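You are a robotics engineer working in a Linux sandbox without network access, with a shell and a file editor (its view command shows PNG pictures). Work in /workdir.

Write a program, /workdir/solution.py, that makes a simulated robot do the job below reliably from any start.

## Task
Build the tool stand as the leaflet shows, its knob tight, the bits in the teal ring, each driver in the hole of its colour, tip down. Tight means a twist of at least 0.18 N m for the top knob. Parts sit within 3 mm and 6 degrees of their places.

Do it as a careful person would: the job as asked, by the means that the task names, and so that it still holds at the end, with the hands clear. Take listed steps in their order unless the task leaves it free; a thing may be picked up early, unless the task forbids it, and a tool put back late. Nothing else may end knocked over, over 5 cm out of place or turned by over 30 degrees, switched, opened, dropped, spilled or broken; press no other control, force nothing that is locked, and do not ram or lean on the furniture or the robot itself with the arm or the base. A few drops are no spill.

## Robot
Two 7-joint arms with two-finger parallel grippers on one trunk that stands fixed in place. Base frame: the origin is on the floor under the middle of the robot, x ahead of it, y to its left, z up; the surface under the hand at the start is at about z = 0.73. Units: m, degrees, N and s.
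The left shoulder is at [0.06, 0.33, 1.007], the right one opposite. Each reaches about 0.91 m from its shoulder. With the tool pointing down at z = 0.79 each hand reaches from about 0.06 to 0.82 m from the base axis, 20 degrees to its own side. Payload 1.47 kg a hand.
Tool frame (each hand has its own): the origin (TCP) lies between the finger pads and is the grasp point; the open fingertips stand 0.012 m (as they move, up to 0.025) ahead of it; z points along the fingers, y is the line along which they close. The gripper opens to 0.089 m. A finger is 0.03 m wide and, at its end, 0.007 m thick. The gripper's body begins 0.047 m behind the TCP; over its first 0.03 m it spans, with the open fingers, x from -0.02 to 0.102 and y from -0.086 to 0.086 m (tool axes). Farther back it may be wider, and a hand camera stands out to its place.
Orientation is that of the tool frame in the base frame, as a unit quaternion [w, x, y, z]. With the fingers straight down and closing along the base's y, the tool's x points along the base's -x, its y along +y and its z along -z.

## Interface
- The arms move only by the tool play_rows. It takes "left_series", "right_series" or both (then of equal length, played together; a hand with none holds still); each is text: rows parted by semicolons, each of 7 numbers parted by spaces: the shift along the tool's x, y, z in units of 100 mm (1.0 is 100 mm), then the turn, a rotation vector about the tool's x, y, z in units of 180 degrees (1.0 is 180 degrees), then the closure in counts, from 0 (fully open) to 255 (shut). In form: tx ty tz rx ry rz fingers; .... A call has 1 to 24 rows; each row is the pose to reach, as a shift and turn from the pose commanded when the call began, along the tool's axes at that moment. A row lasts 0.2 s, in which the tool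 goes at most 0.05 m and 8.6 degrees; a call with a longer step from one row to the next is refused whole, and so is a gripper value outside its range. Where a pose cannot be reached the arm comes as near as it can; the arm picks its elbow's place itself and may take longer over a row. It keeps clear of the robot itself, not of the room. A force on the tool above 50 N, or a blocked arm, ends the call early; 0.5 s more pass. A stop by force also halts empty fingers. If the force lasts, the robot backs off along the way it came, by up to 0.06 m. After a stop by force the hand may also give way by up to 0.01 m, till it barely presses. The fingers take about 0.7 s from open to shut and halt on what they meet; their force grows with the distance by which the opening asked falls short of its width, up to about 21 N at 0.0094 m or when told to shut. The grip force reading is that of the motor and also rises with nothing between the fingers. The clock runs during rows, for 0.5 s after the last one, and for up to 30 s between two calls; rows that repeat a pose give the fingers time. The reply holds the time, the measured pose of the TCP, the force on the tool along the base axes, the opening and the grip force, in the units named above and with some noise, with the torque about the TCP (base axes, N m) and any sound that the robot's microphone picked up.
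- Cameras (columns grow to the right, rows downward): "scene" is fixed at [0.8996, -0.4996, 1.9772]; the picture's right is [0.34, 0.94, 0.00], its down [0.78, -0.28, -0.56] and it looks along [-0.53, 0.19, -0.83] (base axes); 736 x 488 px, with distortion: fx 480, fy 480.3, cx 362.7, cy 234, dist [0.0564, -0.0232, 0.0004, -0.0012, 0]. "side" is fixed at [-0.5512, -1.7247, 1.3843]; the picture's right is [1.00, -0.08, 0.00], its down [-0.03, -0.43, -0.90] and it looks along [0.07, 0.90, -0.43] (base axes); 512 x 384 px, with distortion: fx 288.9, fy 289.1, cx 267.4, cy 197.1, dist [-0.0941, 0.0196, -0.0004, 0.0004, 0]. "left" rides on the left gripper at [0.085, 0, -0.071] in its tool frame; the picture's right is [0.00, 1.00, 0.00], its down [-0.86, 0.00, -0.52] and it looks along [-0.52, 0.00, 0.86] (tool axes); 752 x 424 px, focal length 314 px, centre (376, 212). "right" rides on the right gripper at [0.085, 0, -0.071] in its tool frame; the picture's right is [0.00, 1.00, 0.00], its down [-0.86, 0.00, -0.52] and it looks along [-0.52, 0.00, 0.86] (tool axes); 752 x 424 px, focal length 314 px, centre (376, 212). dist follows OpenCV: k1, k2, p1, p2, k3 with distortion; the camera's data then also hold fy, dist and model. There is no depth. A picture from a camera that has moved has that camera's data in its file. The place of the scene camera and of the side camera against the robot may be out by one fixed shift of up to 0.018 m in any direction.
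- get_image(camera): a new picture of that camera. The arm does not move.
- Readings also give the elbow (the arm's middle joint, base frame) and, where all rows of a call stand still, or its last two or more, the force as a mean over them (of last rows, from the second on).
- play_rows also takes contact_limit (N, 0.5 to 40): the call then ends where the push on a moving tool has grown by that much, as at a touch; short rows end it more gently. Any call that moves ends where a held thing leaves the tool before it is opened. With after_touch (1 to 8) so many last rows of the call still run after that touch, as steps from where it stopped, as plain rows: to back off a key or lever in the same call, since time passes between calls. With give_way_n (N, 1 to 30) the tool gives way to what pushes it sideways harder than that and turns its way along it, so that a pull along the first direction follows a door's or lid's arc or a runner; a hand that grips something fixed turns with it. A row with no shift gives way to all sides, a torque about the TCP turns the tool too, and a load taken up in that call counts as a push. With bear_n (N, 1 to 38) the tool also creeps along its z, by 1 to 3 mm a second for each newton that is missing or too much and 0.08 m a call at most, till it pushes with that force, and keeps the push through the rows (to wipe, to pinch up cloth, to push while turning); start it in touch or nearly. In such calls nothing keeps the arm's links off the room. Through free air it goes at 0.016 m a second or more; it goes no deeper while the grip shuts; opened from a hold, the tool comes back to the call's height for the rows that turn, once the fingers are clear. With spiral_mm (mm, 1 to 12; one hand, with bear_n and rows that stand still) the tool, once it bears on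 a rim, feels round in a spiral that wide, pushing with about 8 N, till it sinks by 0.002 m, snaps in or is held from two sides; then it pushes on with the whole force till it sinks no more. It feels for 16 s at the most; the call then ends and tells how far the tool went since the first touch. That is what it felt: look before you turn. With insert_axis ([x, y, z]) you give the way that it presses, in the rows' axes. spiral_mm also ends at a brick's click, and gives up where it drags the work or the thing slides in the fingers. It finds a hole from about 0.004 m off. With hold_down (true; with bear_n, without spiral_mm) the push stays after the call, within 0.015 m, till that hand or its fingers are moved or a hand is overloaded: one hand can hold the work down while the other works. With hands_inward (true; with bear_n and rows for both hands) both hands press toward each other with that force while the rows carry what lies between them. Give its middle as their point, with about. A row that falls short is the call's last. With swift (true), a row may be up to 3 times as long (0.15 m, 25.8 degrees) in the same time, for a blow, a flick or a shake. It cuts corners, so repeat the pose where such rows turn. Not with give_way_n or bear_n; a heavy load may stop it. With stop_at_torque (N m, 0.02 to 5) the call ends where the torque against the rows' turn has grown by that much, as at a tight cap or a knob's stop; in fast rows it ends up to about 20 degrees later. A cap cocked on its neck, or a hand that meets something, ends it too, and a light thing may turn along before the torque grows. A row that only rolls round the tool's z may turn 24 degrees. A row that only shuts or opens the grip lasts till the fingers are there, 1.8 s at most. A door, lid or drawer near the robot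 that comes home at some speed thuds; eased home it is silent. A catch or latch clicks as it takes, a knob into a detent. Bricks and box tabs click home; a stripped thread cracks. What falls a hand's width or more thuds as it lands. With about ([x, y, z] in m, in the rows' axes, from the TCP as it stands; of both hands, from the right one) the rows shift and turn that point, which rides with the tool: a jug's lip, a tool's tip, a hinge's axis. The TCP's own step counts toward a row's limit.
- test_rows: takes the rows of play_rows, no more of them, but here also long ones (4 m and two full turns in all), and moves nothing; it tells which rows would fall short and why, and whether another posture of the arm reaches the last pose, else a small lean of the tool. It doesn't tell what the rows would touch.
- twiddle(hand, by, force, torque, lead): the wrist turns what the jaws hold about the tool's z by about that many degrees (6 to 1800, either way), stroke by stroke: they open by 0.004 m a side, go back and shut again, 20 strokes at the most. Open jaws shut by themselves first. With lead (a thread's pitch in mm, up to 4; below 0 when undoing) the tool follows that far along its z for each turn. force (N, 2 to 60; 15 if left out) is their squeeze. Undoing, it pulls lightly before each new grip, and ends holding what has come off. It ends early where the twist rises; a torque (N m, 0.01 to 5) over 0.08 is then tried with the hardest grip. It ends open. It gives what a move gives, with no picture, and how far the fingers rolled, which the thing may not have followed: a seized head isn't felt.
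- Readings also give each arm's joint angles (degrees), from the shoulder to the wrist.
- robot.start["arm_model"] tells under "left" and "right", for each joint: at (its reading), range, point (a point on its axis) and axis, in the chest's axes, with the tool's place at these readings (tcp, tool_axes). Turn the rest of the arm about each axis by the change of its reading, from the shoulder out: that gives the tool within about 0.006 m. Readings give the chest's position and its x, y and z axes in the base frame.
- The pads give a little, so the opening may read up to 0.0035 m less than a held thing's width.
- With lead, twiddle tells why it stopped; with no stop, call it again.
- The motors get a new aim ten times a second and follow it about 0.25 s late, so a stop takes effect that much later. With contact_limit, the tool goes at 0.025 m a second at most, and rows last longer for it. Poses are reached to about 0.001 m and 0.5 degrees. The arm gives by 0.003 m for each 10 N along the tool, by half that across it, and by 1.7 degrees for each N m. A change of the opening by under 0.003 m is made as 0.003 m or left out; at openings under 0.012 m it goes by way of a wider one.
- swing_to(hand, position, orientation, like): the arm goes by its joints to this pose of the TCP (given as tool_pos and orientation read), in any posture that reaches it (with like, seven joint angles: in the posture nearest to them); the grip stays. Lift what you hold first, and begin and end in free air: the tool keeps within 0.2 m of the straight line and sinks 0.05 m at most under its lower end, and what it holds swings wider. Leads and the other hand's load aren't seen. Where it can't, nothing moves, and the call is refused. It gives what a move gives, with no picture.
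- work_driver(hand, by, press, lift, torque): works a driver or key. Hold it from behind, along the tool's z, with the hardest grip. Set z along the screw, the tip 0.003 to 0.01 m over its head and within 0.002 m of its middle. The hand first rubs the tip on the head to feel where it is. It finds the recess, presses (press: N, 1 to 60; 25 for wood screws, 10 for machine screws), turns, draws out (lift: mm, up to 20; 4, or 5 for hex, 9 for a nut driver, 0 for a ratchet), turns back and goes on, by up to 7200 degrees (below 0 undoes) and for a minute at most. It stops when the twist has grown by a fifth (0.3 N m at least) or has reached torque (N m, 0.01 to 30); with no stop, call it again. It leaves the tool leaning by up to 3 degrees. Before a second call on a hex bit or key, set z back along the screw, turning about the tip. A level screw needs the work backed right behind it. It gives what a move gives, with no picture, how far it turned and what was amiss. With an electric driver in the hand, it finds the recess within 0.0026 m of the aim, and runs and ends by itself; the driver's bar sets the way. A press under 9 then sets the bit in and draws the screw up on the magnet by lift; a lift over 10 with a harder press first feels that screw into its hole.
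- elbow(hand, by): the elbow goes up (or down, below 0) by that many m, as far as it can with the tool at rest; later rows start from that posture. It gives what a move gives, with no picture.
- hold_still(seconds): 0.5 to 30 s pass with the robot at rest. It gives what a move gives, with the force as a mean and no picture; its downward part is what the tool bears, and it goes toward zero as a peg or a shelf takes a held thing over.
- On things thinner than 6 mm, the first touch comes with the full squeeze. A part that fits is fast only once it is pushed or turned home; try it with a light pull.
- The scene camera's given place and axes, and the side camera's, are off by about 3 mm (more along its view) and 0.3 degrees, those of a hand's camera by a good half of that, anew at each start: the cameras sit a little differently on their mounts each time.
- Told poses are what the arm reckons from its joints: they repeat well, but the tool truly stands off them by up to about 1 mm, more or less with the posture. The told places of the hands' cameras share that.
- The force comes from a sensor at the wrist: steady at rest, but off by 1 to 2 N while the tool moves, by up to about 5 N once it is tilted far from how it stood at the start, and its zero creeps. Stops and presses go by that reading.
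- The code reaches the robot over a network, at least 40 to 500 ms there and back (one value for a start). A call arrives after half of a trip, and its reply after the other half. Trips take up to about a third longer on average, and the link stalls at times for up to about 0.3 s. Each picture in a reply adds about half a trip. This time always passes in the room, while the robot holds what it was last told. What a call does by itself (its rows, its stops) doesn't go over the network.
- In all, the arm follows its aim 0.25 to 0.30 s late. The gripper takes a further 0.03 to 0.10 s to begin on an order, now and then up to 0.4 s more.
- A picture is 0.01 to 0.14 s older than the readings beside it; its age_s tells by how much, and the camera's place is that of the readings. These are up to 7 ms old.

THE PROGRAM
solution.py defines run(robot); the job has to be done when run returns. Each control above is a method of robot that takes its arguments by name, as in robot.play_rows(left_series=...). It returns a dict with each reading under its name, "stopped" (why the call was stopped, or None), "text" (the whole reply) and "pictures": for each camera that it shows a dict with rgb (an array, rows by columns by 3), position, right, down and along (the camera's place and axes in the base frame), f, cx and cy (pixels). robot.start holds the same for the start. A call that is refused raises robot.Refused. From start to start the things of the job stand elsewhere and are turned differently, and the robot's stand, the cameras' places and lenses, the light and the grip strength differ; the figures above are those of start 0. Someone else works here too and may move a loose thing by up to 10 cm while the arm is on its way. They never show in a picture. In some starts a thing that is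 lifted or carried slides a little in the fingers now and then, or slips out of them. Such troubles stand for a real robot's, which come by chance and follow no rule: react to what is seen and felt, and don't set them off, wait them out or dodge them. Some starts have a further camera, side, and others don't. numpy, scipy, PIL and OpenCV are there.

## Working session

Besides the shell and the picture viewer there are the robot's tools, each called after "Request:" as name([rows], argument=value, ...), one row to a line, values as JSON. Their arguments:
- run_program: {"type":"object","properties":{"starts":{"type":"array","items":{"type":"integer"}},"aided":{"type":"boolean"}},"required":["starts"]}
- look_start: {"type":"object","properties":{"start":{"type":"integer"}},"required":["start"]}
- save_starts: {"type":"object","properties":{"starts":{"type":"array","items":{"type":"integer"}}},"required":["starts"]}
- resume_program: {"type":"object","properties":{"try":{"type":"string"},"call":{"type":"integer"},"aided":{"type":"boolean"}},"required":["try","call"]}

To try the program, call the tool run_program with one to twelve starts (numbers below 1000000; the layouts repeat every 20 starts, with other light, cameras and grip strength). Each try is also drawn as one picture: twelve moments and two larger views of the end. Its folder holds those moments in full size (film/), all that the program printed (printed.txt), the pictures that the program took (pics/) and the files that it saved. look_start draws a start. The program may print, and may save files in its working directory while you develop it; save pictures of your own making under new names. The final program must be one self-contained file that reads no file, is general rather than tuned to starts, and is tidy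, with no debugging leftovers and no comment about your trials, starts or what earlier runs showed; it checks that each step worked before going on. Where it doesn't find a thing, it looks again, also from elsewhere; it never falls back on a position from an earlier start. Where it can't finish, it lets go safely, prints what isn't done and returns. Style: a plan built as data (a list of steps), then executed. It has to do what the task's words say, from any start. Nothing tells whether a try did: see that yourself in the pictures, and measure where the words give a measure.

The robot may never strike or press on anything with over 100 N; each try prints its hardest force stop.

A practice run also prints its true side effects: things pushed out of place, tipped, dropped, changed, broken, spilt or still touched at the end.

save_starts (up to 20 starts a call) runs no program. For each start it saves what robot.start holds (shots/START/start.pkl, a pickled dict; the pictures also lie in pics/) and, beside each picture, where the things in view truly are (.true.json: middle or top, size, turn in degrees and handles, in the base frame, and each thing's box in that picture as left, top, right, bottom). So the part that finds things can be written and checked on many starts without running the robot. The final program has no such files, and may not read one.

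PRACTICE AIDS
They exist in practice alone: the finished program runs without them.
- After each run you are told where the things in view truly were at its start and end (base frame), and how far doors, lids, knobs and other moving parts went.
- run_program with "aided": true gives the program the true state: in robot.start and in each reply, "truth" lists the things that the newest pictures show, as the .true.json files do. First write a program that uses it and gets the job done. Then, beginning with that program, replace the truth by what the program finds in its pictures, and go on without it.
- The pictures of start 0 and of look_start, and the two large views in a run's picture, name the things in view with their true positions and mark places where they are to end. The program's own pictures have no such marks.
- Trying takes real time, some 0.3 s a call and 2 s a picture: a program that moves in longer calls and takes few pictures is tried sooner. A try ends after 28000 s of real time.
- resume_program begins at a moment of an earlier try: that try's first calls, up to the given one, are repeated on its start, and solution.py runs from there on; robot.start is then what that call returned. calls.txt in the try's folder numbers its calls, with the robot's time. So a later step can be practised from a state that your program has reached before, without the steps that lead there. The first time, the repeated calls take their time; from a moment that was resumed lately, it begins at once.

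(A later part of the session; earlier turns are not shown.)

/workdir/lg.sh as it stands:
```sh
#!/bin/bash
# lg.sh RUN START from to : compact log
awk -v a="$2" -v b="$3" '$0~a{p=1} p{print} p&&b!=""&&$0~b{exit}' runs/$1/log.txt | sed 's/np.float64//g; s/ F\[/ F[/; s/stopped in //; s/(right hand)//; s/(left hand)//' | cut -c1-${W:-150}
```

Request:
run_program(starts=[31,34,33,27,28,29,32,35,38,39,36,30], aided=true)

```text
start 31: the program ran to its end; ended at 681 s after 192 calls; force stops 0; side effects: none; picture: runs/025_start31/film.png
truly, at the start (base frame, m): well disc middle [0.293, 0.269, 0.744], turned -112.0 degrees; spacer tube middle [0.289, 0.052, 0.745], turned -2.0 degrees; colour disc middle [0.5, 0.271, 0.741], turned -107.0 degrees; bit ring middle [0.326, -0.038, 0.741], turned -20.0 degrees; precision driver middle [0.514, -0.077, 0.795], turned -90.0 degrees; precision driver middle [0.476, -0.113, 0.795], turned -90.0 degrees; precision driver middle [0.514, -0.149, 0.795], turned -90.0 degrees; precision driver middle [0.476, -0.041, 0.795], turned -90.0 degrees; precision driver middle [0.476, -0.149, 0.795], turned -90.0 degrees; precision driver middle [0.514, -0.113, 0.795], turned -90.0 degrees; precision driver middle [0.476, -0.077, 0.795], turned -90.0 degrees; precision driver middle [0.514, -0.041, 0.795], turned -90.0 degrees; spare bit middle [0.398, -0.032, 0.748], turned -90.0 degrees; spare bit middle [0.398, -0.057, 0.748], turned -90.0 degrees; spare bit middle [0.398, -0.082, 0.748], turned -90.0 degrees; spare bit middle [0.398, -0.107, 0.748], turned -90.0 degrees
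truly, at the end (base frame, m): well disc middle [0.44, 0.11, 0.762], turned -89.0 degrees; spacer tube middle [0.437, 0.108, 0.791], turned 105.0 degrees; colour disc middle [0.482, 0.211, 0.757], turned -97.0 degrees; bit ring middle [0.326, -0.038, 0.741], turned -20.0 degrees; precision driver middle [0.514, -0.077, 0.795], turned -90.0 degrees; precision driver middle [0.476, -0.113, 0.795], turned -90.0 degrees; precision driver middle [0.514, -0.149, 0.795], turned -90.0 degrees; precision driver middle [0.476, -0.041, 0.795], turned -90.0 degrees; precision driver middle [0.476, -0.149, 0.795], turned -90.0 degrees; precision driver middle [0.514, -0.113, 0.795], turned -90.0 degrees; precision driver middle [0.476, -0.077, 0.795], turned -90.0 degrees; precision driver middle [0.514, -0.041, 0.795], turned -90.0 degrees; spare bit middle [0.398, -0.032, 0.748], turned -90.0 degrees; top knob middle [0.25, -0.174, 0.741], turned -142.0 degrees; vibration motor middle [0.29, -0.36, 0.743], turned -90.0 degrees; small camera middle [0.38, -0.36, 0.743], turned -90.0 degrees
put the colour disc on the post: the left arm stopped on its way: stopped in row 9 (left hand): the held thing left the tool; the commanded pose is now the measured one
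put the colour disc on the post: there is no room to grip the colour disc
put the colour disc on the post: the colour disc is nowhere to be seen
not done: put the colour disc on the post
not done: read the colours of the holes
not done: put the teal ring on the post
not done: screw the knob tight
not done: read the colours of the drivers
not done: note how the bench looks before the bits
not done: put bit 6 in the teal ring
not done: put bit 5 in the teal ring
not done: put bit 4 in the teal ring
not done: put bit 3 in the teal ring
not done: put bit 2 in the teal ring
not done: put bit 1 in the teal ring
not done: note
not done: driver 3
not done: driver 1

start 34: the program ran to its end; ended at 1827 s after 750 calls; force stops 0; side effects: wd blue is still touched; picture: runs/025_start34/film.png
truly, at the start (base frame, m): well disc middle [0.284, 0.221, 0.744], turned -95.0 degrees; spacer tube middle [0.327, -0.264, 0.745], turned 160.0 degrees; colour disc middle [0.481, 0.262, 0.741], turned -83.0 degrees; bit ring middle [0.303, -0.085, 0.741], turned 113.0 degrees; precision driver middle [0.514, -0.177, 0.795], turned -90.0 degrees; precision driver middle [0.476, -0.213, 0.795], turned -90.0 degrees; precision driver middle [0.514, -0.249, 0.795], turned -90.0 degrees; precision driver middle [0.476, -0.141, 0.795], turned -90.0 degrees; precision driver middle [0.476, -0.249, 0.795], turned -90.0 degrees; precision driver middle [0.514, -0.213, 0.795], turned -90.0 degrees; precision driver middle [0.476, -0.177, 0.795], turned -90.0 degrees; precision driver middle [0.514, -0.141, 0.795], turned -90.0 degrees; spare bit middle [0.398, -0.132, 0.748], turned -90.0 degrees; spare bit middle [0.398, -0.157, 0.748], turned -90.0 degrees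; spare bit middle [0.398, -0.182, 0.748], turned -90.0 degrees; spare bit middle [0.398, -0.207, 0.748], turned -90.0 degrees
truly, at the end (base frame, m): well disc middle [0.438, 0.01, 0.762], turned -88.0 degrees; spacer tube middle [0.438, 0.01, 0.791], turned 112.0 degrees; colour disc middle [0.438, 0.01, 0.817], turned -90.0 degrees; bit ring middle [0.438, 0.011, 0.839], turned -90.0 degrees; precision driver middle [0.514, -0.177, 0.795], turned -90.0 degrees; precision driver middle [0.476, -0.213, 0.795], turned -90.0 degrees; precision driver middle [0.514, -0.249, 0.795], turned -90.0 degrees; precision driver middle [0.476, -0.141, 0.795], turned -90.0 degrees; precision driver middle [0.29, -0.42, 0.957], turned -100.0 degrees; precision driver middle [0.514, -0.213, 0.795], turned -90.0 degrees; precision driver middle [0.383, 0.012, 0.816], turned -12.0 degrees; precision driver middle [0.514, -0.141, 0.795], turned -90.0 degrees; top knob middle [0.438, 0.01, 0.861], turned -100.0 degrees; large camera middle [0.29, -0.405, 0.744], turned -90.0 degrees; vibration motor middle [0.29, -0.46, 0.743], turned -90.0 degrees; loudspeaker middle [0.29, -0.345, 0.743], turned -90.0 degrees
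screw the knob tight: the right arm stopped on its way: stopped in row 7 (right hand): the held thing left the tool; the commanded pose is now the measured one

start 33: the program ran to its end; ended at 721 s after 198 calls; force stops 3, the hardest at 56 N; side effects: none; picture: runs/025_start33/film.png
truly, at the start (base frame, m): well disc middle [0.381, 0.133, 0.744], turned 69.0 degrees; spacer tube middle [0.349, -0.131, 0.745], turned -38.0 degrees; colour disc middle [0.577, 0.203, 0.741], turned -22.0 degrees; bit ring middle [0.392, -0.243, 0.741], turned -167.0 degrees; precision driver middle [0.614, -0.177, 0.795], turned -90.0 degrees; precision driver middle [0.576, -0.213, 0.795], turned -90.0 degrees; precision driver middle [0.614, -0.249, 0.795], turned -90.0 degrees; precision driver middle [0.576, -0.141, 0.795], turned -90.0 degrees; precision driver middle [0.576, -0.249, 0.795], turned -90.0 degrees; precision driver middle [0.614, -0.213, 0.795], turned -90.0 degrees; precision driver middle [0.576, -0.177, 0.795], turned -90.0 degrees; precision driver middle [0.614, -0.141, 0.795], turned -90.0 degrees; spare bit middle [0.498, -0.132, 0.748], turned -90.0 degrees; spare bit middle [0.498, -0.157, 0.748], turned -90.0 degrees; spare bit middle [0.498, -0.182, 0.748], turned -90.0 degrees; spare bit middle [0.498, -0.207, 0.748], turned -90.0 degrees
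truly, at the end (base frame, m): well disc middle [0.432, -0.097, 0.762], turned 155.0 degrees; spacer tube middle [0.432, -0.096, 0.791], turned 116.0 degrees; colour disc middle [0.432, -0.096, 0.817], turned 154.0 degrees; bit ring middle [0.432, -0.097, 0.839], turned 154.0 degrees; precision driver middle [0.614, -0.177, 0.795], turned -90.0 degrees; precision driver middle [0.576, -0.213, 0.795], turned -90.0 degrees; precision driver middle [0.614, -0.249, 0.795], turned -90.0 degrees; precision driver middle [0.576, -0.141, 0.795], turned -90.0 degrees; precision driver middle [0.576, -0.249, 0.795], turned -90.0 degrees; precision driver middle [0.614, -0.213, 0.795], turned -90.0 degrees; precision driver middle [0.576, -0.177, 0.795], turned -90.0 degrees; precision driver middle [0.614, -0.141, 0.795], turned -90.0 degrees; spare bit middle [0.498, -0.132, 0.748], turned -90.0 degrees; spare bit middle [0.498, -0.157, 0.748], turned -90.0 degrees; spare bit middle [0.498, -0.182, 0.748], turned -90.0 degrees; spare bit middle [0.498, -0.207, 0.748], turned -90.0 degrees
put the well disc on the post: the well disc did not go home
screw the knob tight: the right arm stopped on its way: stopped in row 8 (right hand): the force on the tool passed its limit at 50 N (the readings are from after the stop); the commanded pose is now the measured one
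screw the knob tight: the stand is not clearly seen
screw the knob tight: the right arm stopped on its way: stopped in row 15 (right hand): the force on the tool passed its limit at 50 N (the readings are from after the stop); the commanded pose is now the measured one
not done: screw the knob tight
not done: read the colours of the drivers
not done: note how the bench looks before the bits
not done: put bit 6 in the teal ring
not done: put bit 5 in the teal ring
not done: put bit 4 in the teal ring
not done: put bit 3 in the teal ring
not done: put bit 2 in the teal ring
not done: put bit 1 in the teal ring
not done: note
not done: driver 6
not done: driver 4

start 27: the program ran to its end; ended at 1191 s after 637 calls; force stops 0; side effects: none; picture: runs/025_start27/film.png
truly, at the start (base frame, m): well disc middle [0.493, 0.115, 0.744], turned -174.0 degrees; spacer tube middle [0.497, 0.265, 0.745], turned 112.0 degrees; colour disc middle [0.679, 0.131, 0.741], turned 177.0 degrees; bit ring middle [0.456, -0.207, 0.741], turned -37.0 degrees; precision driver middle [0.664, -0.227, 0.795], turned -90.0 degrees; precision driver middle [0.626, -0.263, 0.795], turned -90.0 degrees; precision driver middle [0.664, -0.299, 0.795], turned -90.0 degrees; precision driver middle [0.626, -0.191, 0.795], turned -90.0 degrees; precision driver middle [0.626, -0.299, 0.795], turned -90.0 degrees; precision driver middle [0.664, -0.263, 0.795], turned -90.0 degrees; precision driver middle [0.626, -0.227, 0.795], turned -90.0 degrees; precision driver middle [0.664, -0.191, 0.795], turned -90.0 degrees; spare bit middle [0.548, -0.183, 0.748], turned -90.0 degrees; spare bit middle [0.548, -0.208, 0.748], turned -90.0 degrees; spare bit middle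 [0.548, -0.233, 0.748], turned -90.0 degrees; spare bit middle [0.548, -0.258, 0.748], turned -90.0 degrees
truly, at the end (base frame, m): well disc middle [0.59, -0.04, 0.762], turned -89.0 degrees; spacer tube middle [0.59, -0.041, 0.791], turned 158.0 degrees; colour disc middle [0.59, -0.04, 0.817], turned -90.0 degrees; bit ring middle [0.59, -0.04, 0.839], turned -90.0 degrees; precision driver middle [0.662, -0.226, 0.795], turned -106.0 degrees; precision driver middle [0.626, -0.263, 0.795], turned -90.0 degrees; precision driver middle [0.664, -0.299, 0.795], turned -90.0 degrees; precision driver middle [0.626, -0.191, 0.795], turned -90.0 degrees; precision driver middle [0.626, -0.299, 0.795], turned -90.0 degrees; precision driver middle [0.587, 0.089, 0.735], turned 115.0 degrees; precision driver middle [0.626, -0.227, 0.795], turned -90.0 degrees; precision driver middle [0.664, -0.191, 0.795], turned -90.0 degrees; spare bit middle [0.674, 0.076, 0.732], turned -31.0 degrees; spare bit middle [0.548, -0.208, 0.748], turned -70.0 degrees; spare bit middle [0.56, -0.122, 0.732], turned -177.0 degrees; spare bit middle [0.55, -0.249, 0.756], turned -88.0 degrees

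start 28: the program ran to its end; ended at 1444 s after 717 calls; force stops 0; side effects: none; picture: runs/025_start28/film.png
truly, at the start (base frame, m): well disc middle [0.401, 0.169, 0.744], turned -24.0 degrees; spacer tube middle [0.425, -0.028, 0.745], turned 98.0 degrees; colour disc middle [0.585, 0.251, 0.741], turned 78.0 degrees; bit ring middle [0.681, -0.322, 0.741], turned -19.0 degrees; precision driver middle [0.614, -0.177, 0.795], turned -90.0 degrees; precision driver middle [0.576, -0.213, 0.795], turned -90.0 degrees; precision driver middle [0.614, -0.249, 0.795], turned -90.0 degrees; precision driver middle [0.576, -0.141, 0.795], turned -90.0 degrees; precision driver middle [0.576, -0.249, 0.795], turned -90.0 degrees; precision driver middle [0.614, -0.213, 0.795], turned -90.0 degrees; precision driver middle [0.576, -0.177, 0.795], turned -90.0 degrees; precision driver middle [0.614, -0.141, 0.795], turned -90.0 degrees; spare bit middle [0.498, -0.132, 0.748], turned -90.0 degrees; spare bit middle [0.498, -0.157, 0.748], turned -90.0 degrees; spare bit middle [0.498, -0.182, 0.748], turned -90.0 degrees; spare bit middle [0.498, -0.207, 0.748], turned -90.0 degrees
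truly, at the end (base frame, m): well disc middle [0.54, 0.01, 0.762], turned -87.0 degrees; spacer tube middle [0.54, 0.01, 0.791], turned -156.0 degrees; colour disc middle [0.54, 0.01, 0.817], turned -88.0 degrees; bit ring middle [0.54, 0.01, 0.839], turned -90.0 degrees; precision driver middle [0.614, -0.177, 0.795], turned -90.0 degrees; precision driver middle [0.46, -0.086, 0.735], turned 64.0 degrees; precision driver middle [0.614, -0.249, 0.795], turned -90.0 degrees; precision driver middle [0.576, -0.14, 0.795], turned -90.0 degrees; precision driver middle [0.576, -0.249, 0.795], turned -90.0 degrees; precision driver middle [0.57, -0.08, 0.735], turned -117.0 degrees; precision driver middle [0.576, -0.177, 0.795], turned -90.0 degrees; precision driver middle [0.614, -0.14, 0.795], turned -92.0 degrees; spare bit middle [0.498, -0.152, 0.75], turned -73.0 degrees; spare bit middle [0.52, -0.185, 0.736], turned -5.0 degrees; top knob middle [0.54, 0.01, 0.861], turned 138.0 degrees; large camera middle [0.39, -0.405, 0.744], turned -90.0 degrees
put the well disc on the post: the well disc did not go home
put the colour disc on the post: the colour disc slipped out of the fingers

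start 29: the program ran to its end; ended at 1487 s after 666 calls; force stops 0; side effects: none; picture: runs/025_start29/film.png
truly, at the start (base frame, m): well disc middle [0.313, 0.161, 0.744], turned -100.0 degrees; spacer tube middle [0.276, -0.024, 0.745], turned 145.0 degrees; colour disc middle [0.482, 0.148, 0.741], turned -172.0 degrees; bit ring middle [0.284, -0.177, 0.741], turned 151.0 degrees; precision driver middle [0.514, -0.227, 0.795], turned -90.0 degrees; precision driver middle [0.476, -0.263, 0.795], turned -90.0 degrees; precision driver middle [0.514, -0.299, 0.795], turned -90.0 degrees; precision driver middle [0.476, -0.191, 0.795], turned -90.0 degrees; precision driver middle [0.476, -0.299, 0.795], turned -90.0 degrees; precision driver middle [0.514, -0.263, 0.795], turned -90.0 degrees; precision driver middle [0.476, -0.227, 0.795], turned -90.0 degrees; precision driver middle [0.514, -0.191, 0.795], turned -90.0 degrees; spare bit middle [0.398, -0.182, 0.748], turned -90.0 degrees; spare bit middle [0.398, -0.207, 0.748], turned -90.0 degrees; spare bit middle [0.398, -0.232, 0.748], turned -90.0 degrees; spare bit middle [0.398, -0.257, 0.748], turned -90.0 degrees
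truly, at the end (base frame, m): well disc middle [0.44, -0.04, 0.762], turned -90.0 degrees; spacer tube middle [0.44, -0.041, 0.791], turned -96.0 degrees; colour disc middle [0.44, -0.04, 0.817], turned -90.0 degrees; bit ring middle [0.44, -0.04, 0.839], turned -90.0 degrees; precision driver middle [0.514, -0.227, 0.795], turned -90.0 degrees; precision driver middle [0.476, -0.263, 0.795], turned -90.0 degrees; precision driver middle [0.514, -0.299, 0.795], turned -90.0 degrees; precision driver middle [0.476, -0.19, 0.795], turned -89.0 degrees; precision driver middle [0.476, -0.299, 0.795], turned -90.0 degrees; precision driver middle [0.561, -0.125, 0.735], turned 44.0 degrees; precision driver middle [0.476, -0.227, 0.795], turned -90.0 degrees; precision driver middle [0.412, -0.18, 0.748], turned 17.0 degrees; spare bit middle [0.399, -0.247, 0.744], turned 102.0 degrees; spare bit middle [0.397, -0.281, 0.748], turned -90.0 degrees; spare bit middle [0.401, -0.276, 0.744], turned -121.0 degrees; top knob middle [0.44, -0.04, 0.861], turned 176.0 degrees

start 32: the program ran to its end; ended at 1335 s after 659 calls; force stops 0; side effects: none; picture: runs/025_start32/film.png
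truly, at the start (base frame, m): well disc middle [0.404, 0.235, 0.744], turned -85.0 degrees; spacer tube middle [0.385, 0.005, 0.745], turned 177.0 degrees; colour disc middle [0.648, 0.295, 0.741], turned 74.0 degrees; bit ring middle [0.353, -0.171, 0.741], turned -129.0 degrees; precision driver middle [0.614, -0.127, 0.795], turned -90.0 degrees; precision driver middle [0.576, -0.163, 0.795], turned -90.0 degrees; precision driver middle [0.614, -0.199, 0.795], turned -90.0 degrees; precision driver middle [0.576, -0.091, 0.795], turned -90.0 degrees; precision driver middle [0.576, -0.199, 0.795], turned -90.0 degrees; precision driver middle [0.614, -0.163, 0.795], turned -90.0 degrees; precision driver middle [0.576, -0.127, 0.795], turned -90.0 degrees; precision driver middle [0.614, -0.091, 0.795], turned -90.0 degrees; spare bit middle [0.498, -0.082, 0.748], turned -90.0 degrees; spare bit middle [0.498, -0.107, 0.748], turned -90.0 degrees; spare bit middle [0.498, -0.132, 0.748], turned -90.0 degrees; spare bit middle [0.498, -0.157, 0.748], turned -90.0 degrees
truly, at the end (base frame, m): well disc middle [0.54, 0.06, 0.762], turned -90.0 degrees; spacer tube middle [0.541, 0.06, 0.791], turned -133.0 degrees; colour disc middle [0.54, 0.06, 0.817], turned -90.0 degrees; bit ring middle [0.54, 0.06, 0.839], turned -90.0 degrees; precision driver middle [0.614, -0.127, 0.795], turned -90.0 degrees; precision driver middle [0.636, -0.019, 0.735], turned -39.0 degrees; precision driver middle [0.614, -0.199, 0.795], turned -90.0 degrees; precision driver middle [0.576, -0.091, 0.795], turned -90.0 degrees; precision driver middle [0.576, -0.199, 0.795], turned -90.0 degrees; precision driver middle [0.544, -0.058, 0.735], turned 77.0 degrees; precision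 driver middle [0.576, -0.127, 0.795], turned -90.0 degrees; precision driver middle [0.614, -0.091, 0.795], turned -90.0 degrees; top knob middle [0.54, 0.06, 0.861], turned 165.0 degrees; vibration motor middle [0.39, -0.41, 0.743], turned -90.0 degrees; large camera middle [0.39, -0.355, 0.744], turned -90.0 degrees; glued phone middle [0.38, 0.465, 0.735], turned -88.0 degrees

start 35: the program ran to its end; ended at 1331 s after 649 calls; force stops 0; side effects: none; picture: runs/025_start35/film.png
truly, at the start (base frame, m): well disc middle [0.331, 0.351, 0.744], turned -94.0 degrees; spacer tube middle [0.454, 0.013, 0.745], turned 161.0 degrees; colour disc middle [0.497, 0.315, 0.741], turned -171.0 degrees; bit ring middle [0.362, 0.144, 0.741], turned 76.0 degrees; precision driver middle [0.564, -0.077, 0.795], turned -90.0 degrees; precision driver middle [0.526, -0.113, 0.795], turned -90.0 degrees; precision driver middle [0.564, -0.149, 0.795], turned -90.0 degrees; precision driver middle [0.526, -0.041, 0.795], turned -90.0 degrees; precision driver middle [0.526, -0.149, 0.795], turned -90.0 degrees; precision driver middle [0.564, -0.113, 0.795], turned -90.0 degrees; precision driver middle [0.526, -0.077, 0.795], turned -90.0 degrees; precision driver middle [0.564, -0.041, 0.795], turned -90.0 degrees; spare bit middle [0.448, -0.032, 0.748], turned -90.0 degrees; spare bit middle [0.448, -0.057, 0.748], turned -90.0 degrees; spare bit middle [0.448, -0.082, 0.748], turned -90.0 degrees; spare bit middle [0.448, -0.107, 0.748], turned -90.0 degrees
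truly, at the end (base frame, m): well disc middle [0.49, 0.111, 0.762], turned -91.0 degrees; spacer tube middle [0.49, 0.11, 0.791], turned 168.0 degrees; colour disc middle [0.49, 0.11, 0.817], turned -93.0 degrees; bit ring middle [0.49, 0.11, 0.839], turned -93.0 degrees; precision driver middle [0.562, -0.078, 0.795], turned -120.0 degrees; precision driver middle [0.526, -0.113, 0.795], turned -90.0 degrees; precision driver middle [0.659, -0.005, 0.735], turned -4.0 degrees; precision driver middle [0.526, -0.041, 0.795], turned -90.0 degrees; precision driver middle [0.526, -0.149, 0.795], turned -90.0 degrees; precision driver middle [0.564, -0.113, 0.795], turned -90.0 degrees; precision driver middle [0.526, -0.077, 0.795], turned -90.0 degrees; precision driver middle [0.564, -0.041, 0.795], turned -90.0 degrees; spare bit middle [0.469, -0.011, 0.744], turned -158.0 degrees; spare bit middle [0.463, 0.043, 0.744], turned -76.0 degrees; spare bit middle [0.47, -0.037, 0.74], turned 89.0 degrees; spare bit middle [0.471, -0.045, 0.739], turned -122.0 degrees

start 38: the program ran to its end; ended at 1786 s after 695 calls; force stops 0; side effects: none; picture: runs/025_start38/film.png
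truly, at the start (base frame, m): well disc middle [0.313, 0.205, 0.744], turned -25.0 degrees; spacer tube middle [0.341, -0.004, 0.745], turned 6.0 degrees; colour disc middle [0.49, 0.199, 0.741], turned 9.0 degrees; bit ring middle [0.249, -0.246, 0.741], turned -169.0 degrees; precision driver middle [0.514, -0.177, 0.795], turned -90.0 degrees; precision driver middle [0.476, -0.213, 0.795], turned -90.0 degrees; precision driver middle [0.514, -0.249, 0.795], turned -90.0 degrees; precision driver middle [0.476, -0.141, 0.795], turned -90.0 degrees; precision driver middle [0.476, -0.249, 0.795], turned -90.0 degrees; precision driver middle [0.514, -0.213, 0.795], turned -90.0 degrees; precision driver middle [0.476, -0.177, 0.795], turned -90.0 degrees; precision driver middle [0.514, -0.141, 0.795], turned -90.0 degrees; spare bit middle [0.398, -0.132, 0.748], turned -90.0 degrees; spare bit middle [0.398, -0.157, 0.748], turned -90.0 degrees; spare bit middle [0.398, -0.182, 0.748], turned -90.0 degrees; spare bit middle [0.398, -0.207, 0.748], turned -90.0 degrees
truly, at the end (base frame, m): well disc middle [0.44, 0.01, 0.762], turned -89.0 degrees; spacer tube middle [0.44, 0.01, 0.791], turned 86.0 degrees; colour disc middle [0.44, 0.01, 0.817], turned -89.0 degrees; bit ring middle [0.44, 0.01, 0.839], turned -90.0 degrees; precision driver middle [0.514, -0.177, 0.795], turned -90.0 degrees; precision driver middle [0.476, -0.213, 0.795], turned -90.0 degrees; precision driver middle [0.514, -0.249, 0.795], turned -90.0 degrees; precision driver middle [0.476, -0.141, 0.795], turned -90.0 degrees; precision driver middle [0.476, -0.249, 0.795], turned -90.0 degrees; precision driver middle [0.514, -0.213, 0.795], turned -90.0 degrees; precision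 driver middle [0.405, -0.113, 0.738], turned -120.0 degrees; precision driver middle [0.513, -0.142, 0.795], turned -72.0 degrees; spare bit middle [0.423, -0.058, 0.744], turned -24.0 degrees; spare bit middle [0.605, -0.083, 0.732], turned -1.0 degrees; spare bit middle [0.436, -0.071, 0.744], turned -128.0 degrees; spare bit middle [0.398, -0.233, 0.748], turned -105.0 degrees

start 39: the program ran to its end; ended at 1561 s after 673 calls; force stops 0; side effects: none; picture: runs/025_start39/film.png
truly, at the start (base frame, m): well disc middle [0.336, 0.137, 0.744], turned -25.0 degrees; spacer tube middle [0.365, -0.285, 0.745], turned -83.0 degrees; colour disc middle [0.515, 0.133, 0.741], turned -83.0 degrees; bit ring middle [0.339, -0.104, 0.741], turned -121.0 degrees; precision driver middle [0.564, -0.277, 0.795], turned -90.0 degrees; precision driver middle [0.526, -0.313, 0.795], turned -90.0 degrees; precision driver middle [0.564, -0.349, 0.795], turned -90.0 degrees; precision driver middle [0.526, -0.241, 0.795], turned -90.0 degrees; precision driver middle [0.526, -0.349, 0.795], turned -90.0 degrees; precision driver middle [0.564, -0.313, 0.795], turned -90.0 degrees; precision driver middle [0.526, -0.277, 0.795], turned -90.0 degrees; precision driver middle [0.564, -0.241, 0.795], turned -90.0 degrees; spare bit middle [0.448, -0.233, 0.748], turned -90.0 degrees; spare bit middle [0.448, -0.258, 0.748], turned -90.0 degrees; spare bit middle [0.448, -0.283, 0.748], turned -90.0 degrees; spare bit middle [0.448, -0.308, 0.748], turned -90.0 degrees
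truly, at the end (base frame, m): well disc middle [0.49, -0.091, 0.762], turned -90.0 degrees; spacer tube middle [0.489, -0.089, 0.791], turned -156.0 degrees; colour disc middle [0.49, -0.09, 0.817], turned -90.0 degrees; bit ring middle [0.49, -0.09, 0.839], turned -89.0 degrees; precision driver middle [0.504, -0.182, 0.735], turned -104.0 degrees; precision driver middle [0.528, -0.075, 0.843], turned 58.0 degrees; precision driver middle [0.564, -0.349, 0.795], turned -90.0 degrees; precision driver middle [0.526, -0.241, 0.795], turned -90.0 degrees; precision driver middle [0.526, -0.349, 0.795], turned -90.0 degrees; precision driver middle [0.564, -0.313, 0.795], turned -90.0 degrees; precision driver middle [0.526, -0.277, 0.795], turned -90.0 degrees; precision driver middle [0.564, -0.241, 0.795], turned -90.0 degrees; spare bit middle [0.467, -0.212, 0.734], turned -11.0 degrees; spare bit middle [0.448, -0.307, 0.748], turned -97.0 degrees; spare bit middle [0.418, -0.266, 0.732], turned 93.0 degrees; spare bit middle [0.451, -0.251, 0.744], turned -177.0 degrees
put the colour disc on the post: the left arm stopped on its way: stopped in row 6 (left hand): the held thing left the tool; the commanded pose is now the measured one

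start 36: the program ran to its end; ended at 1654 s after 680 calls; force stops 0; side effects: none; picture: runs/025_start36/film.png
truly, at the start (base frame, m): well disc middle [0.448, 0.07, 0.744], turned 25.0 degrees; spacer tube middle [0.485, -0.253, 0.745], turned -19.0 degrees; colour disc middle [0.631, 0.116, 0.741], turned -94.0 degrees; bit ring middle [0.466, -0.092, 0.741], turned 86.0 degrees; precision driver middle [0.664, -0.277, 0.795], turned -90.0 degrees; precision driver middle [0.626, -0.313, 0.795], turned -90.0 degrees; precision driver middle [0.664, -0.349, 0.795], turned -90.0 degrees; precision driver middle [0.626, -0.241, 0.795], turned -90.0 degrees; precision driver middle [0.626, -0.349, 0.795], turned -90.0 degrees; precision driver middle [0.664, -0.313, 0.795], turned -90.0 degrees; precision driver middle [0.626, -0.277, 0.795], turned -90.0 degrees; precision driver middle [0.664, -0.241, 0.795], turned -90.0 degrees; spare bit middle [0.548, -0.232, 0.748], turned -90.0 degrees; spare bit middle [0.548, -0.257, 0.748], turned -90.0 degrees; spare bit middle [0.548, -0.282, 0.748], turned -90.0 degrees; spare bit middle [0.548, -0.307, 0.748], turned -90.0 degrees
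truly, at the end (base frame, m): well disc middle [0.59, -0.09, 0.762], turned -89.0 degrees; spacer tube middle [0.589, -0.09, 0.791], turned -69.0 degrees; colour disc middle [0.589, -0.09, 0.817], turned -90.0 degrees; bit ring middle [0.59, -0.091, 0.839], turned -89.0 degrees; precision driver middle [0.664, -0.277, 0.795], turned -90.0 degrees; precision driver middle [0.73, -0.035, 0.735], turned -7.0 degrees; precision driver middle [0.664, -0.349, 0.795], turned -90.0 degrees; precision driver middle [0.626, -0.241, 0.795], turned -90.0 degrees; precision driver middle [0.626, -0.349, 0.795], turned -90.0 degrees; precision driver middle [0.664, -0.313, 0.795], turned -90.0 degrees; precision driver middle [0.626, -0.277, 0.795], turned -90.0 degrees; precision driver middle [0.389, 0.009, 0.735], turned 71.0 degrees; spare bit middle [0.557, -0.165, 0.732], turned -105.0 degrees; spare bit middle [0.71, -0.059, 0.732], turned 104.0 degrees; spare bit middle [0.548, -0.282, 0.748], turned -68.0 degrees; spare bit middle [0.589, -0.133, 0.814], turned -78.0 degrees
screw the knob tight: the knob did not come tight on its seat

start 30: the program ran to its end; ended at 1742 s after 737 calls; force stops 0; side effects: none; picture: runs/025_start30/film.png
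truly, at the start (base frame, m): well disc middle [0.284, 0.367, 0.744], turned 88.0 degrees; spacer tube middle [0.321, 0.19, 0.745], turned 94.0 degrees; colour disc middle [0.478, 0.273, 0.741], turned -177.0 degrees; bit ring middle [0.298, 0.033, 0.741], turned -166.0 degrees; precision driver middle [0.514, -0.077, 0.795], turned -90.0 degrees; precision driver middle [0.476, -0.113, 0.795], turned -90.0 degrees; precision driver middle [0.514, -0.149, 0.795], turned -90.0 degrees; precision driver middle [0.476, -0.041, 0.795], turned -90.0 degrees; precision driver middle [0.476, -0.149, 0.795], turned -90.0 degrees; precision driver middle [0.514, -0.113, 0.795], turned -90.0 degrees; precision driver middle [0.476, -0.077, 0.795], turned -90.0 degrees; precision driver middle [0.514, -0.041, 0.795], turned -90.0 degrees; spare bit middle [0.398, -0.033, 0.748], turned -90.0 degrees; spare bit middle [0.398, -0.058, 0.748], turned -90.0 degrees; spare bit middle [0.398, -0.083, 0.748], turned -90.0 degrees; spare bit middle [0.398, -0.108, 0.748], turned -90.0 degrees
truly, at the end (base frame, m): well disc middle [0.438, 0.111, 0.762], turned -90.0 degrees; spacer tube middle [0.438, 0.11, 0.791], turned 156.0 degrees; colour disc middle [0.438, 0.111, 0.817], turned -90.0 degrees; bit ring middle [0.438, 0.111, 0.839], turned -92.0 degrees; precision driver middle [0.514, -0.077, 0.795], turned -90.0 degrees; precision driver middle [0.476, -0.113, 0.795], turned -90.0 degrees; precision driver middle [0.429, -0.025, 0.74], turned 159.0 degrees; precision driver middle [0.476, -0.041, 0.795], turned -90.0 degrees; precision driver middle [0.476, -0.149, 0.795], turned -90.0 degrees; precision driver middle [0.578, 0.134, 0.735], turned -156.0 degrees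; precision driver middle [0.476, -0.077, 0.795], turned -90.0 degrees; precision driver middle [0.514, -0.041, 0.795], turned -90.0 degrees; spare bit middle [0.398, -0.032, 0.748], turned -96.0 degrees; spare bit middle [0.424, 0.01, 0.732], turned -16.0 degrees; spare bit middle [0.445, 0.128, 0.841], turned -106.0 degrees; spare bit middle [0.401, -0.107, 0.744], turned 138.0 degrees
put the colour disc on the post: the colour disc did not go home
```

```bash
cd /workdir; for s in 33 28; do echo "### $s"; W=140 ./lg.sh 025_start$s "== put the well" "PRINT" | grep -vE "^(option|back|gripped)" | sed 's/J\[[^]]*\]//' | grep -E "fit|TRUE|lower|spiral|went|PRINT"; done; echo "### 30"; W=140 ./lg.sh 025_start30 "== put the colour" "PRINT" | sed 's/J\[[^]]*\]//' | grep -E "fit|TRUE|lower|spiral|went|PRINT";  echo "### 36"; W=150 ./lg.sh 025_start36 "== screw" "PRINT" | sed 's/J\[[^]]*\]//; s/ F\[[^]]*\]//' | grep -E "fit|TRUE|lower|spiral|went|PRINT|twid"
```

```text
### 33
  fit ['base'] [ 2.8 -1.4  0.1 -0.  -0.  -1.5] 0.63 643
  fit ['well disc'] [-0.3  0.4 -0.3 -0.   0.   0. ] 0.77 322
   #36 pic left TRUE-held(tool) [ 0.4 -1.   0.3] tilt 0 mine 0 dyaw 1
  fit [''] [-0.2  0.1  0.4  0.3  0.4 -0.2] 0.67 245
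   #39 pic left TRUE-held(tool) [ 0.   0.9 -0.6] tilt 1 mine 1 dyaw -0
  fit [''] [-0.  -0.   0.2 -0.   0.4  0.1] 0.69 245
lower True [ 0.45  0.46 89.23] [1.3 0.2 0.3] [ 0.    0.2  -0.01]
lower on [ 0.25  0.36 89.13] [1.4 0.2 0.5] [ 0.    0.16 -0.04]
spiral [ 1.6 -0.1  0.9] [ 0.03  0.19 -0.06]
lower on [-1.85  1.66 79.33] [ 3.2 -1.6 -2.5] [-0.03  0.17 -0.06]
lower on [-1.85  1.56 79.13] [ 1.3 -0.1  0.3] [ 0.    0.21 -0.06]
   #46 pic left TRUE-held(tool) [-1.4  0.7 -1.3] tilt 5 mine 2 dyaw -1
  fit [''] [ 0.   0.1 -0.  -0.1 -3.6  1.5] 0.74 243
PRINT put the well disc on the post: the well disc did not go home
### 28
  fit ['base'] [ 1.3  1.3  0.  -0.  -0.  -2.5] 0.64 649
  fit ['well disc'] [-0.3  0.6 -0.3  0.  -0.  -0. ] 0.83 323
   #36 pic left TRUE-held(tool) [ 1.2 -1.1 -0.7] tilt 0 mine 0 dyaw -0
  fit [''] [0.3 0.1 0.2 0.1 0.5 0.4] 0.72 244
   #39 pic left TRUE-held(tool) [ 0.  -0.2 -0.5] tilt 0 mine 0 dyaw 0
  fit [''] [-0.  -0.   0.2 -0.1  0.3  0. ] 0.68 245
lower True [ 0.21  0.5  88.02] [ 0.5  0.2 -0.2] [ 0.02  0.04 -0.05]
lower on [ 0.21  0.5  88.02] [0.4 0.5 0.3] [ 0.02  0.04 -0.05]
   #42 t95 play2 l [0.5289, 0.0099, 0.8144] o0.0316 F[-0.7, 0.2, 3.0]   the left tool went since the first to
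spiral [-0.7  0.2  3. ] [ 0.11  0.11 -0.06]
lower on [ 0.31  0.3  16.82] [ 1.5 -1.4 -2.5] [ 0.07  0.02 -0.04]
lower on [ 0.21  0.2  15.72] [ 0.6 -0.9 -3. ] [ 0.07  0.03 -0.03]
lower on [ 0.11  0.1  14.92] [ 0.2 -0.4 -2.5] [ 0.05  0.05 -0.03]
lower on [ 0.11  0.1  14.62] [-0.4 -0.2 -1.4] [ 0.06  0.05 -0.03]
   #48 pic left TRUE-held(tool) [-0.1 -0.2 -0.3] tilt 0 mine 0 dyaw -1
  fit [''] [-0.3  0.1 -0.   0.6  0.4  0.8] 0.68 244
PRINT put the well disc on the post: the well disc did not go home
### 30
  fit ['base'] [ 0.3 -0.7  0.8  0.  -0.  -0.1] 0.82 845
  fit ['colour disc'] [-0.4 -0.2 -0.1 -0.   0.   0. ] 0.8 453
   #70 pic left TRUE-held(tool) [ 1.  -0.5 -0.5] tilt 0 mine 0 dyaw 0
  fit [''] [ 0.5 -0.1  0.2 -0.  -0.1 -0. ] 0.74 393
   #73 pic left TRUE-held(tool) [ 0.2 -0.   3.3] tilt 0 mine 0 dyaw -4
  fit [''] [ 0.4 -0.1  4.5 -0.1  0.2 -0.4] 0.39 396
lower True [ 0.03  0.33 35.01] [ 0.1  0.2 -1.1] [-0.04  0.01  0.02]
lower on [-0.17  0.53  4.01] [-1.   1.3  0.2] [-0.02 -0.01  0.03]
lower on [-0.17  0.53  4.01] [-0.8  1.  -0.4] [-0.05 -0.04  0.02]
spiral [-0.2  0.9  0.7] [-0.06 -0.05  0.  ]
lower on [-1.87  1.63  4.21] [-0.4  0.5  0.1] [-0.06 -0.06  0.  ]
   #80 pic left TRUE-held(tool) [ 0.6 -0.   4.5] tilt 0 mine 1 dyaw -4
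  fit [''] [ 0.4 -0.1  3.8  0.3 -0.3  3.8] 0.64 399
PRINT put the colour disc on the post: the colour disc did not go home
### 36
  fit ['knob'] [ 1.2 -0.5 -0.1  0.   0.   0. ] 0.81 98
  fit [''] [-0.7  0.1  0.4 -0.   0.7 -0. ] 0.78 77
  fit [''] [ 0.  -0.   0.   0.   0.1  0. ] 0.75 75
  fit ['base'] [ 1.  -0.1  0.1  0.  -0.  -0.2] 0.8 531
lower True [0.53 0.25 5.84] [-0.1  0.   0.9] [ 0.   -0.02  0.  ]
   #121 t292 twid1 r [0.5895, -0.0898, 0.8834] o0.0403   fingers rolled: 1210.0 strokes: 7
   #122 t361 twid1 r [0.5897, -0.0892, 0.8793] o0.0403  the twist at the wrist rose to the torque asked
   #123 t423 twid1 r [0.5902, -0.0898, 0.8825] o0.0393   fingers rolled: -831.0 strokes: 6
   #124 t497 twid1 r [0.5901, -0.09, 0.8869] o0.0393   fingers rolled: -900.0 strokes: 6
   #125 t574 twid1 r [0.5899, -0.0897, 0.8887] o0.0395  the twist at the wrist rose to the torque aske
  fit [''] [-1.2 -0.   0.3 -0.  -1.2 -0. ] 0.86 59
PRINT screw the knob tight: the knob did not come tight on its seat
```

```bash
cd /workdir && W=175 ./lg.sh 025_start33 "== screw" "PRINT" | grep -vE "^(back|gripped|twist)"; grep -n "spot" runs/025_start33/log.txt | sed 's/np.float64//g' | cut -c1-100
```

```text
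== screw the knob tight
   state s151
option 9.3 True right 80 Grip(width=26, height=(6.5), tilt=0, offset=0, depth=0, cost=0.0, roll=0) [-0.  0. 20.]
   #155 t355 play24 r [0.5401, -0.1835, 0.8904] o0.0437 F[-0.7, 0.2, 0.5] J[30, 11, -14, 117, 3, 52, 16] 
   #156 t358 play15 r [0.5411, -0.2896, 0.806] o0.0437 F[-0.1, 0.4, 0.6] J[32, 19, -27, 125, 13, 40, 95] 
   #157 pic right 
  fit ['knob'] [ 0.8  0.1 -0.2  0.  -0.  -0. ] 0.78 98
   #158 t362 play13 r [0.5417, -0.2891, 0.7611] o0.0437 F[-0.1, 0.3, 0.4] J[29, 25, -24, 125, 18, 33, 92] 
   #159 t364 play2 r [0.5418, -0.2894, 0.7613] o0.027 F[-0.3, 0.0, 0.7] J[29, 24, -24, 125, 18, 33, 92] 
   #160 t365 play3 r [0.5419, -0.2888, 0.7812] o0.027 F[-0.5, 0.5, -0.6] J[30, 22, -25, 125, 16, 36, 93] 
   #161 pic right 
  fit [''] [-0.7 -0.1  1.2  0.   0.8 -0. ] 0.77 78
   #163 t371 play24 r [0.5399, -0.0933, 0.8916] o0.027 F[-0.6, 0.6, -0.5] J[32, 17, -6, 108, 2, 55, -45] 
   #164 t374 play13 r [0.5379, 0.0123, 0.9016] o0.027 F[-0.6, 0.6, -0.5] J[27, 26, 11, 94, -6, 61, -122] 
   #165 pic right 
  fit [''] [-0.3  0.1  0.5 -0.   0.2 -0. ] 0.77 80
  fit ['base'] [ 0.1 -0.3  0.  -0.   0.   0. ] 0.78 541
   #166 t378 play20 r [0.539, 0.0113, 0.8883] o0.027 F[0.2, 0.1, 0.3] J[27, 26, 11, 95, -7, 58, -122] row 11 : CONTACT
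lower True [ 0.88 -0.52  5.86] [0.2 0.1 0.3] [-0.1  -0.12  0.01]
   #167 t442 twid1 r [0.5398, 0.0125, 0.8839] o0.0403 F[-0.5, 0.0, 0.3] J[52, 29, -20, 94, 10, 59, 176]  fingers rolled: 1210.0 strokes: 7
   #168 t520 twid1 r [0.5389, 0.0121, 0.8799] o0.0403 F[-0.2, 0.7, 0.3] J[32, 27, 5, 95, -4, 57, 51] the twist at the wrist rose to the torque asked for fingers rolled: 829.0 
   #169 t532 twid1 r [0.539, 0.0114, 0.8796] o0.0395 F[0.0, 1.0, 0.2] J[31, 27, 6, 96, -4, 57, 47] the twist at the wrist rose to the torque asked for fingers rolled: -1.0 str
   #170 t598 twid1 r [0.539, 0.0112, 0.8862] o0.0395 F[-0.5, 0.4, 0.8] J[0, 34, 45, 94, -26, 62, -170]  fingers rolled: -950.0 strokes: 6
   #171 t670 twid1 r [0.539, 0.0108, 0.8936] o0.0407 F[-0.5, 0.7, 0.2] J[-1, 33, 45, 95, -25, 61, -172]  fingers rolled: -900.0 strokes: 6
   #172 t672 play2 r [0.539, 0.0108, 0.8936] o0.0262 F[-0.5, 0.7, 0.3] J[-1, 33, 45, 95, -25, 61, -172] 
   #173 t673 play2 r [0.539, 0.0108, 0.8936] o0.0262 F[2.6, 3.7, -8.2] J[-1, 33, 45, 95, -25, 61, -172] 
   #174 pic right 
  fit [''] [-2.5 -0.1  8.3 -0.  -5.8 -0. ] 0.76 75
   #176 t676 play14 r [0.4832, -0.073, 0.891] o0.0262 F[-0.4, 2.9, -19.0] J[-14, 11, 46, 121, -9, 49, -152] row 8 : the force on the tool passed its limit at 50 N (the reading
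PRINT screw the knob tight: the right arm stopped on its way: row 8 : the force on the tool passed its limit at 50 N (the readings are from after the stop); the commanded pose
11:spot base 0.62 None
12:spot base 0.62 None
13:spot rack 0.96 (array([ 497.22, -193.77,  728.27]), 0)
18:spot base 0.8 (array([537.4 ,  11.07, 729.54]), 8)
23:spot leaflet 0.82 (array([718.11,  89.56, 729.65]), -9)
28:spot well disc 0.96 (array([380.83, 131.74, 730.21]), 158)
29:spot colour disc 0.82 (array([576.15, 201.78, 729.37]), 68)
30:spot teal ring 0.78 (array([ 391.81, -244.76,  729.89]), -77)
31:spot spacer tube 0.88 (array([ 348.94, -132.47,  729.91]), 0)
32:spot knob 0.62 None
36:spot knob 0.9 (array([ 539.75, -289.22,  729.84]), 0)
```

```bash
cd /workdir && wc -l src/*.py && ls v runs | head -100 && cat build.py
```

```text
   230 src/a_geometry.py
   266 src/b_parts.py
   277 src/c_vision.py
   200 src/d_rods.py
   152 src/e_arm.py
   582 src/f_bench.py
   389 src/g_skills.py
   189 src/h_plan.py
  2285 total
runs:
012_start0
012_start1
012_start2
012_start4
013_start1
014_start1
015_start1
016_start5
017_start6
018_start10
018_start11
018_start12
018_start13
018_start14
018_start7
018_start8
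018_start9
019_start7
020_start0
020_start14
020_start15
020_start19
020_start7
020_start8
022_start10
023_start0
023_start1
023_start11
023_start13
023_start14
023_start16
023_start17
023_start2
023_start3
023_start4
023_start5
023_start6
024_start0
025_start27
025_start28
025_start29
025_start30
025_start31
025_start32
025_start33
025_start34
025_start35
025_start36
025_start38
025_start39

v:
a.png
b.png
collect.py
drop.py
f1.py
f2.py
held.py
inject.py
k1.py
k2.py
k3.py
k4.py
lf.py
lf2.py
m1.py
o.png
s1.py
s2.py
s3.py
s4.py
slide.py
src_ctx3_a
src_ctx4_a
src_ctx5_a
src_ctx6_a
t_cl.py
t_hold.py
t_views.py
tilts.py
x.py
import glob,sys,re
s=''.join(open(f).read() for f in sorted(glob.glob('/workdir/src/[a-z]_*.py')))
if 'final' in sys.argv:
    s=''.join(l for l in s.splitlines(True) if not l.strip().startswith('log('))
else:
    s+=open('/workdir/devhook.py').read()
    for a in sys.argv[1:]: s+='\n'+open(a).read()
open('/workdir/solution.py','w').write(s); compile(s,'solution.py','exec')
```

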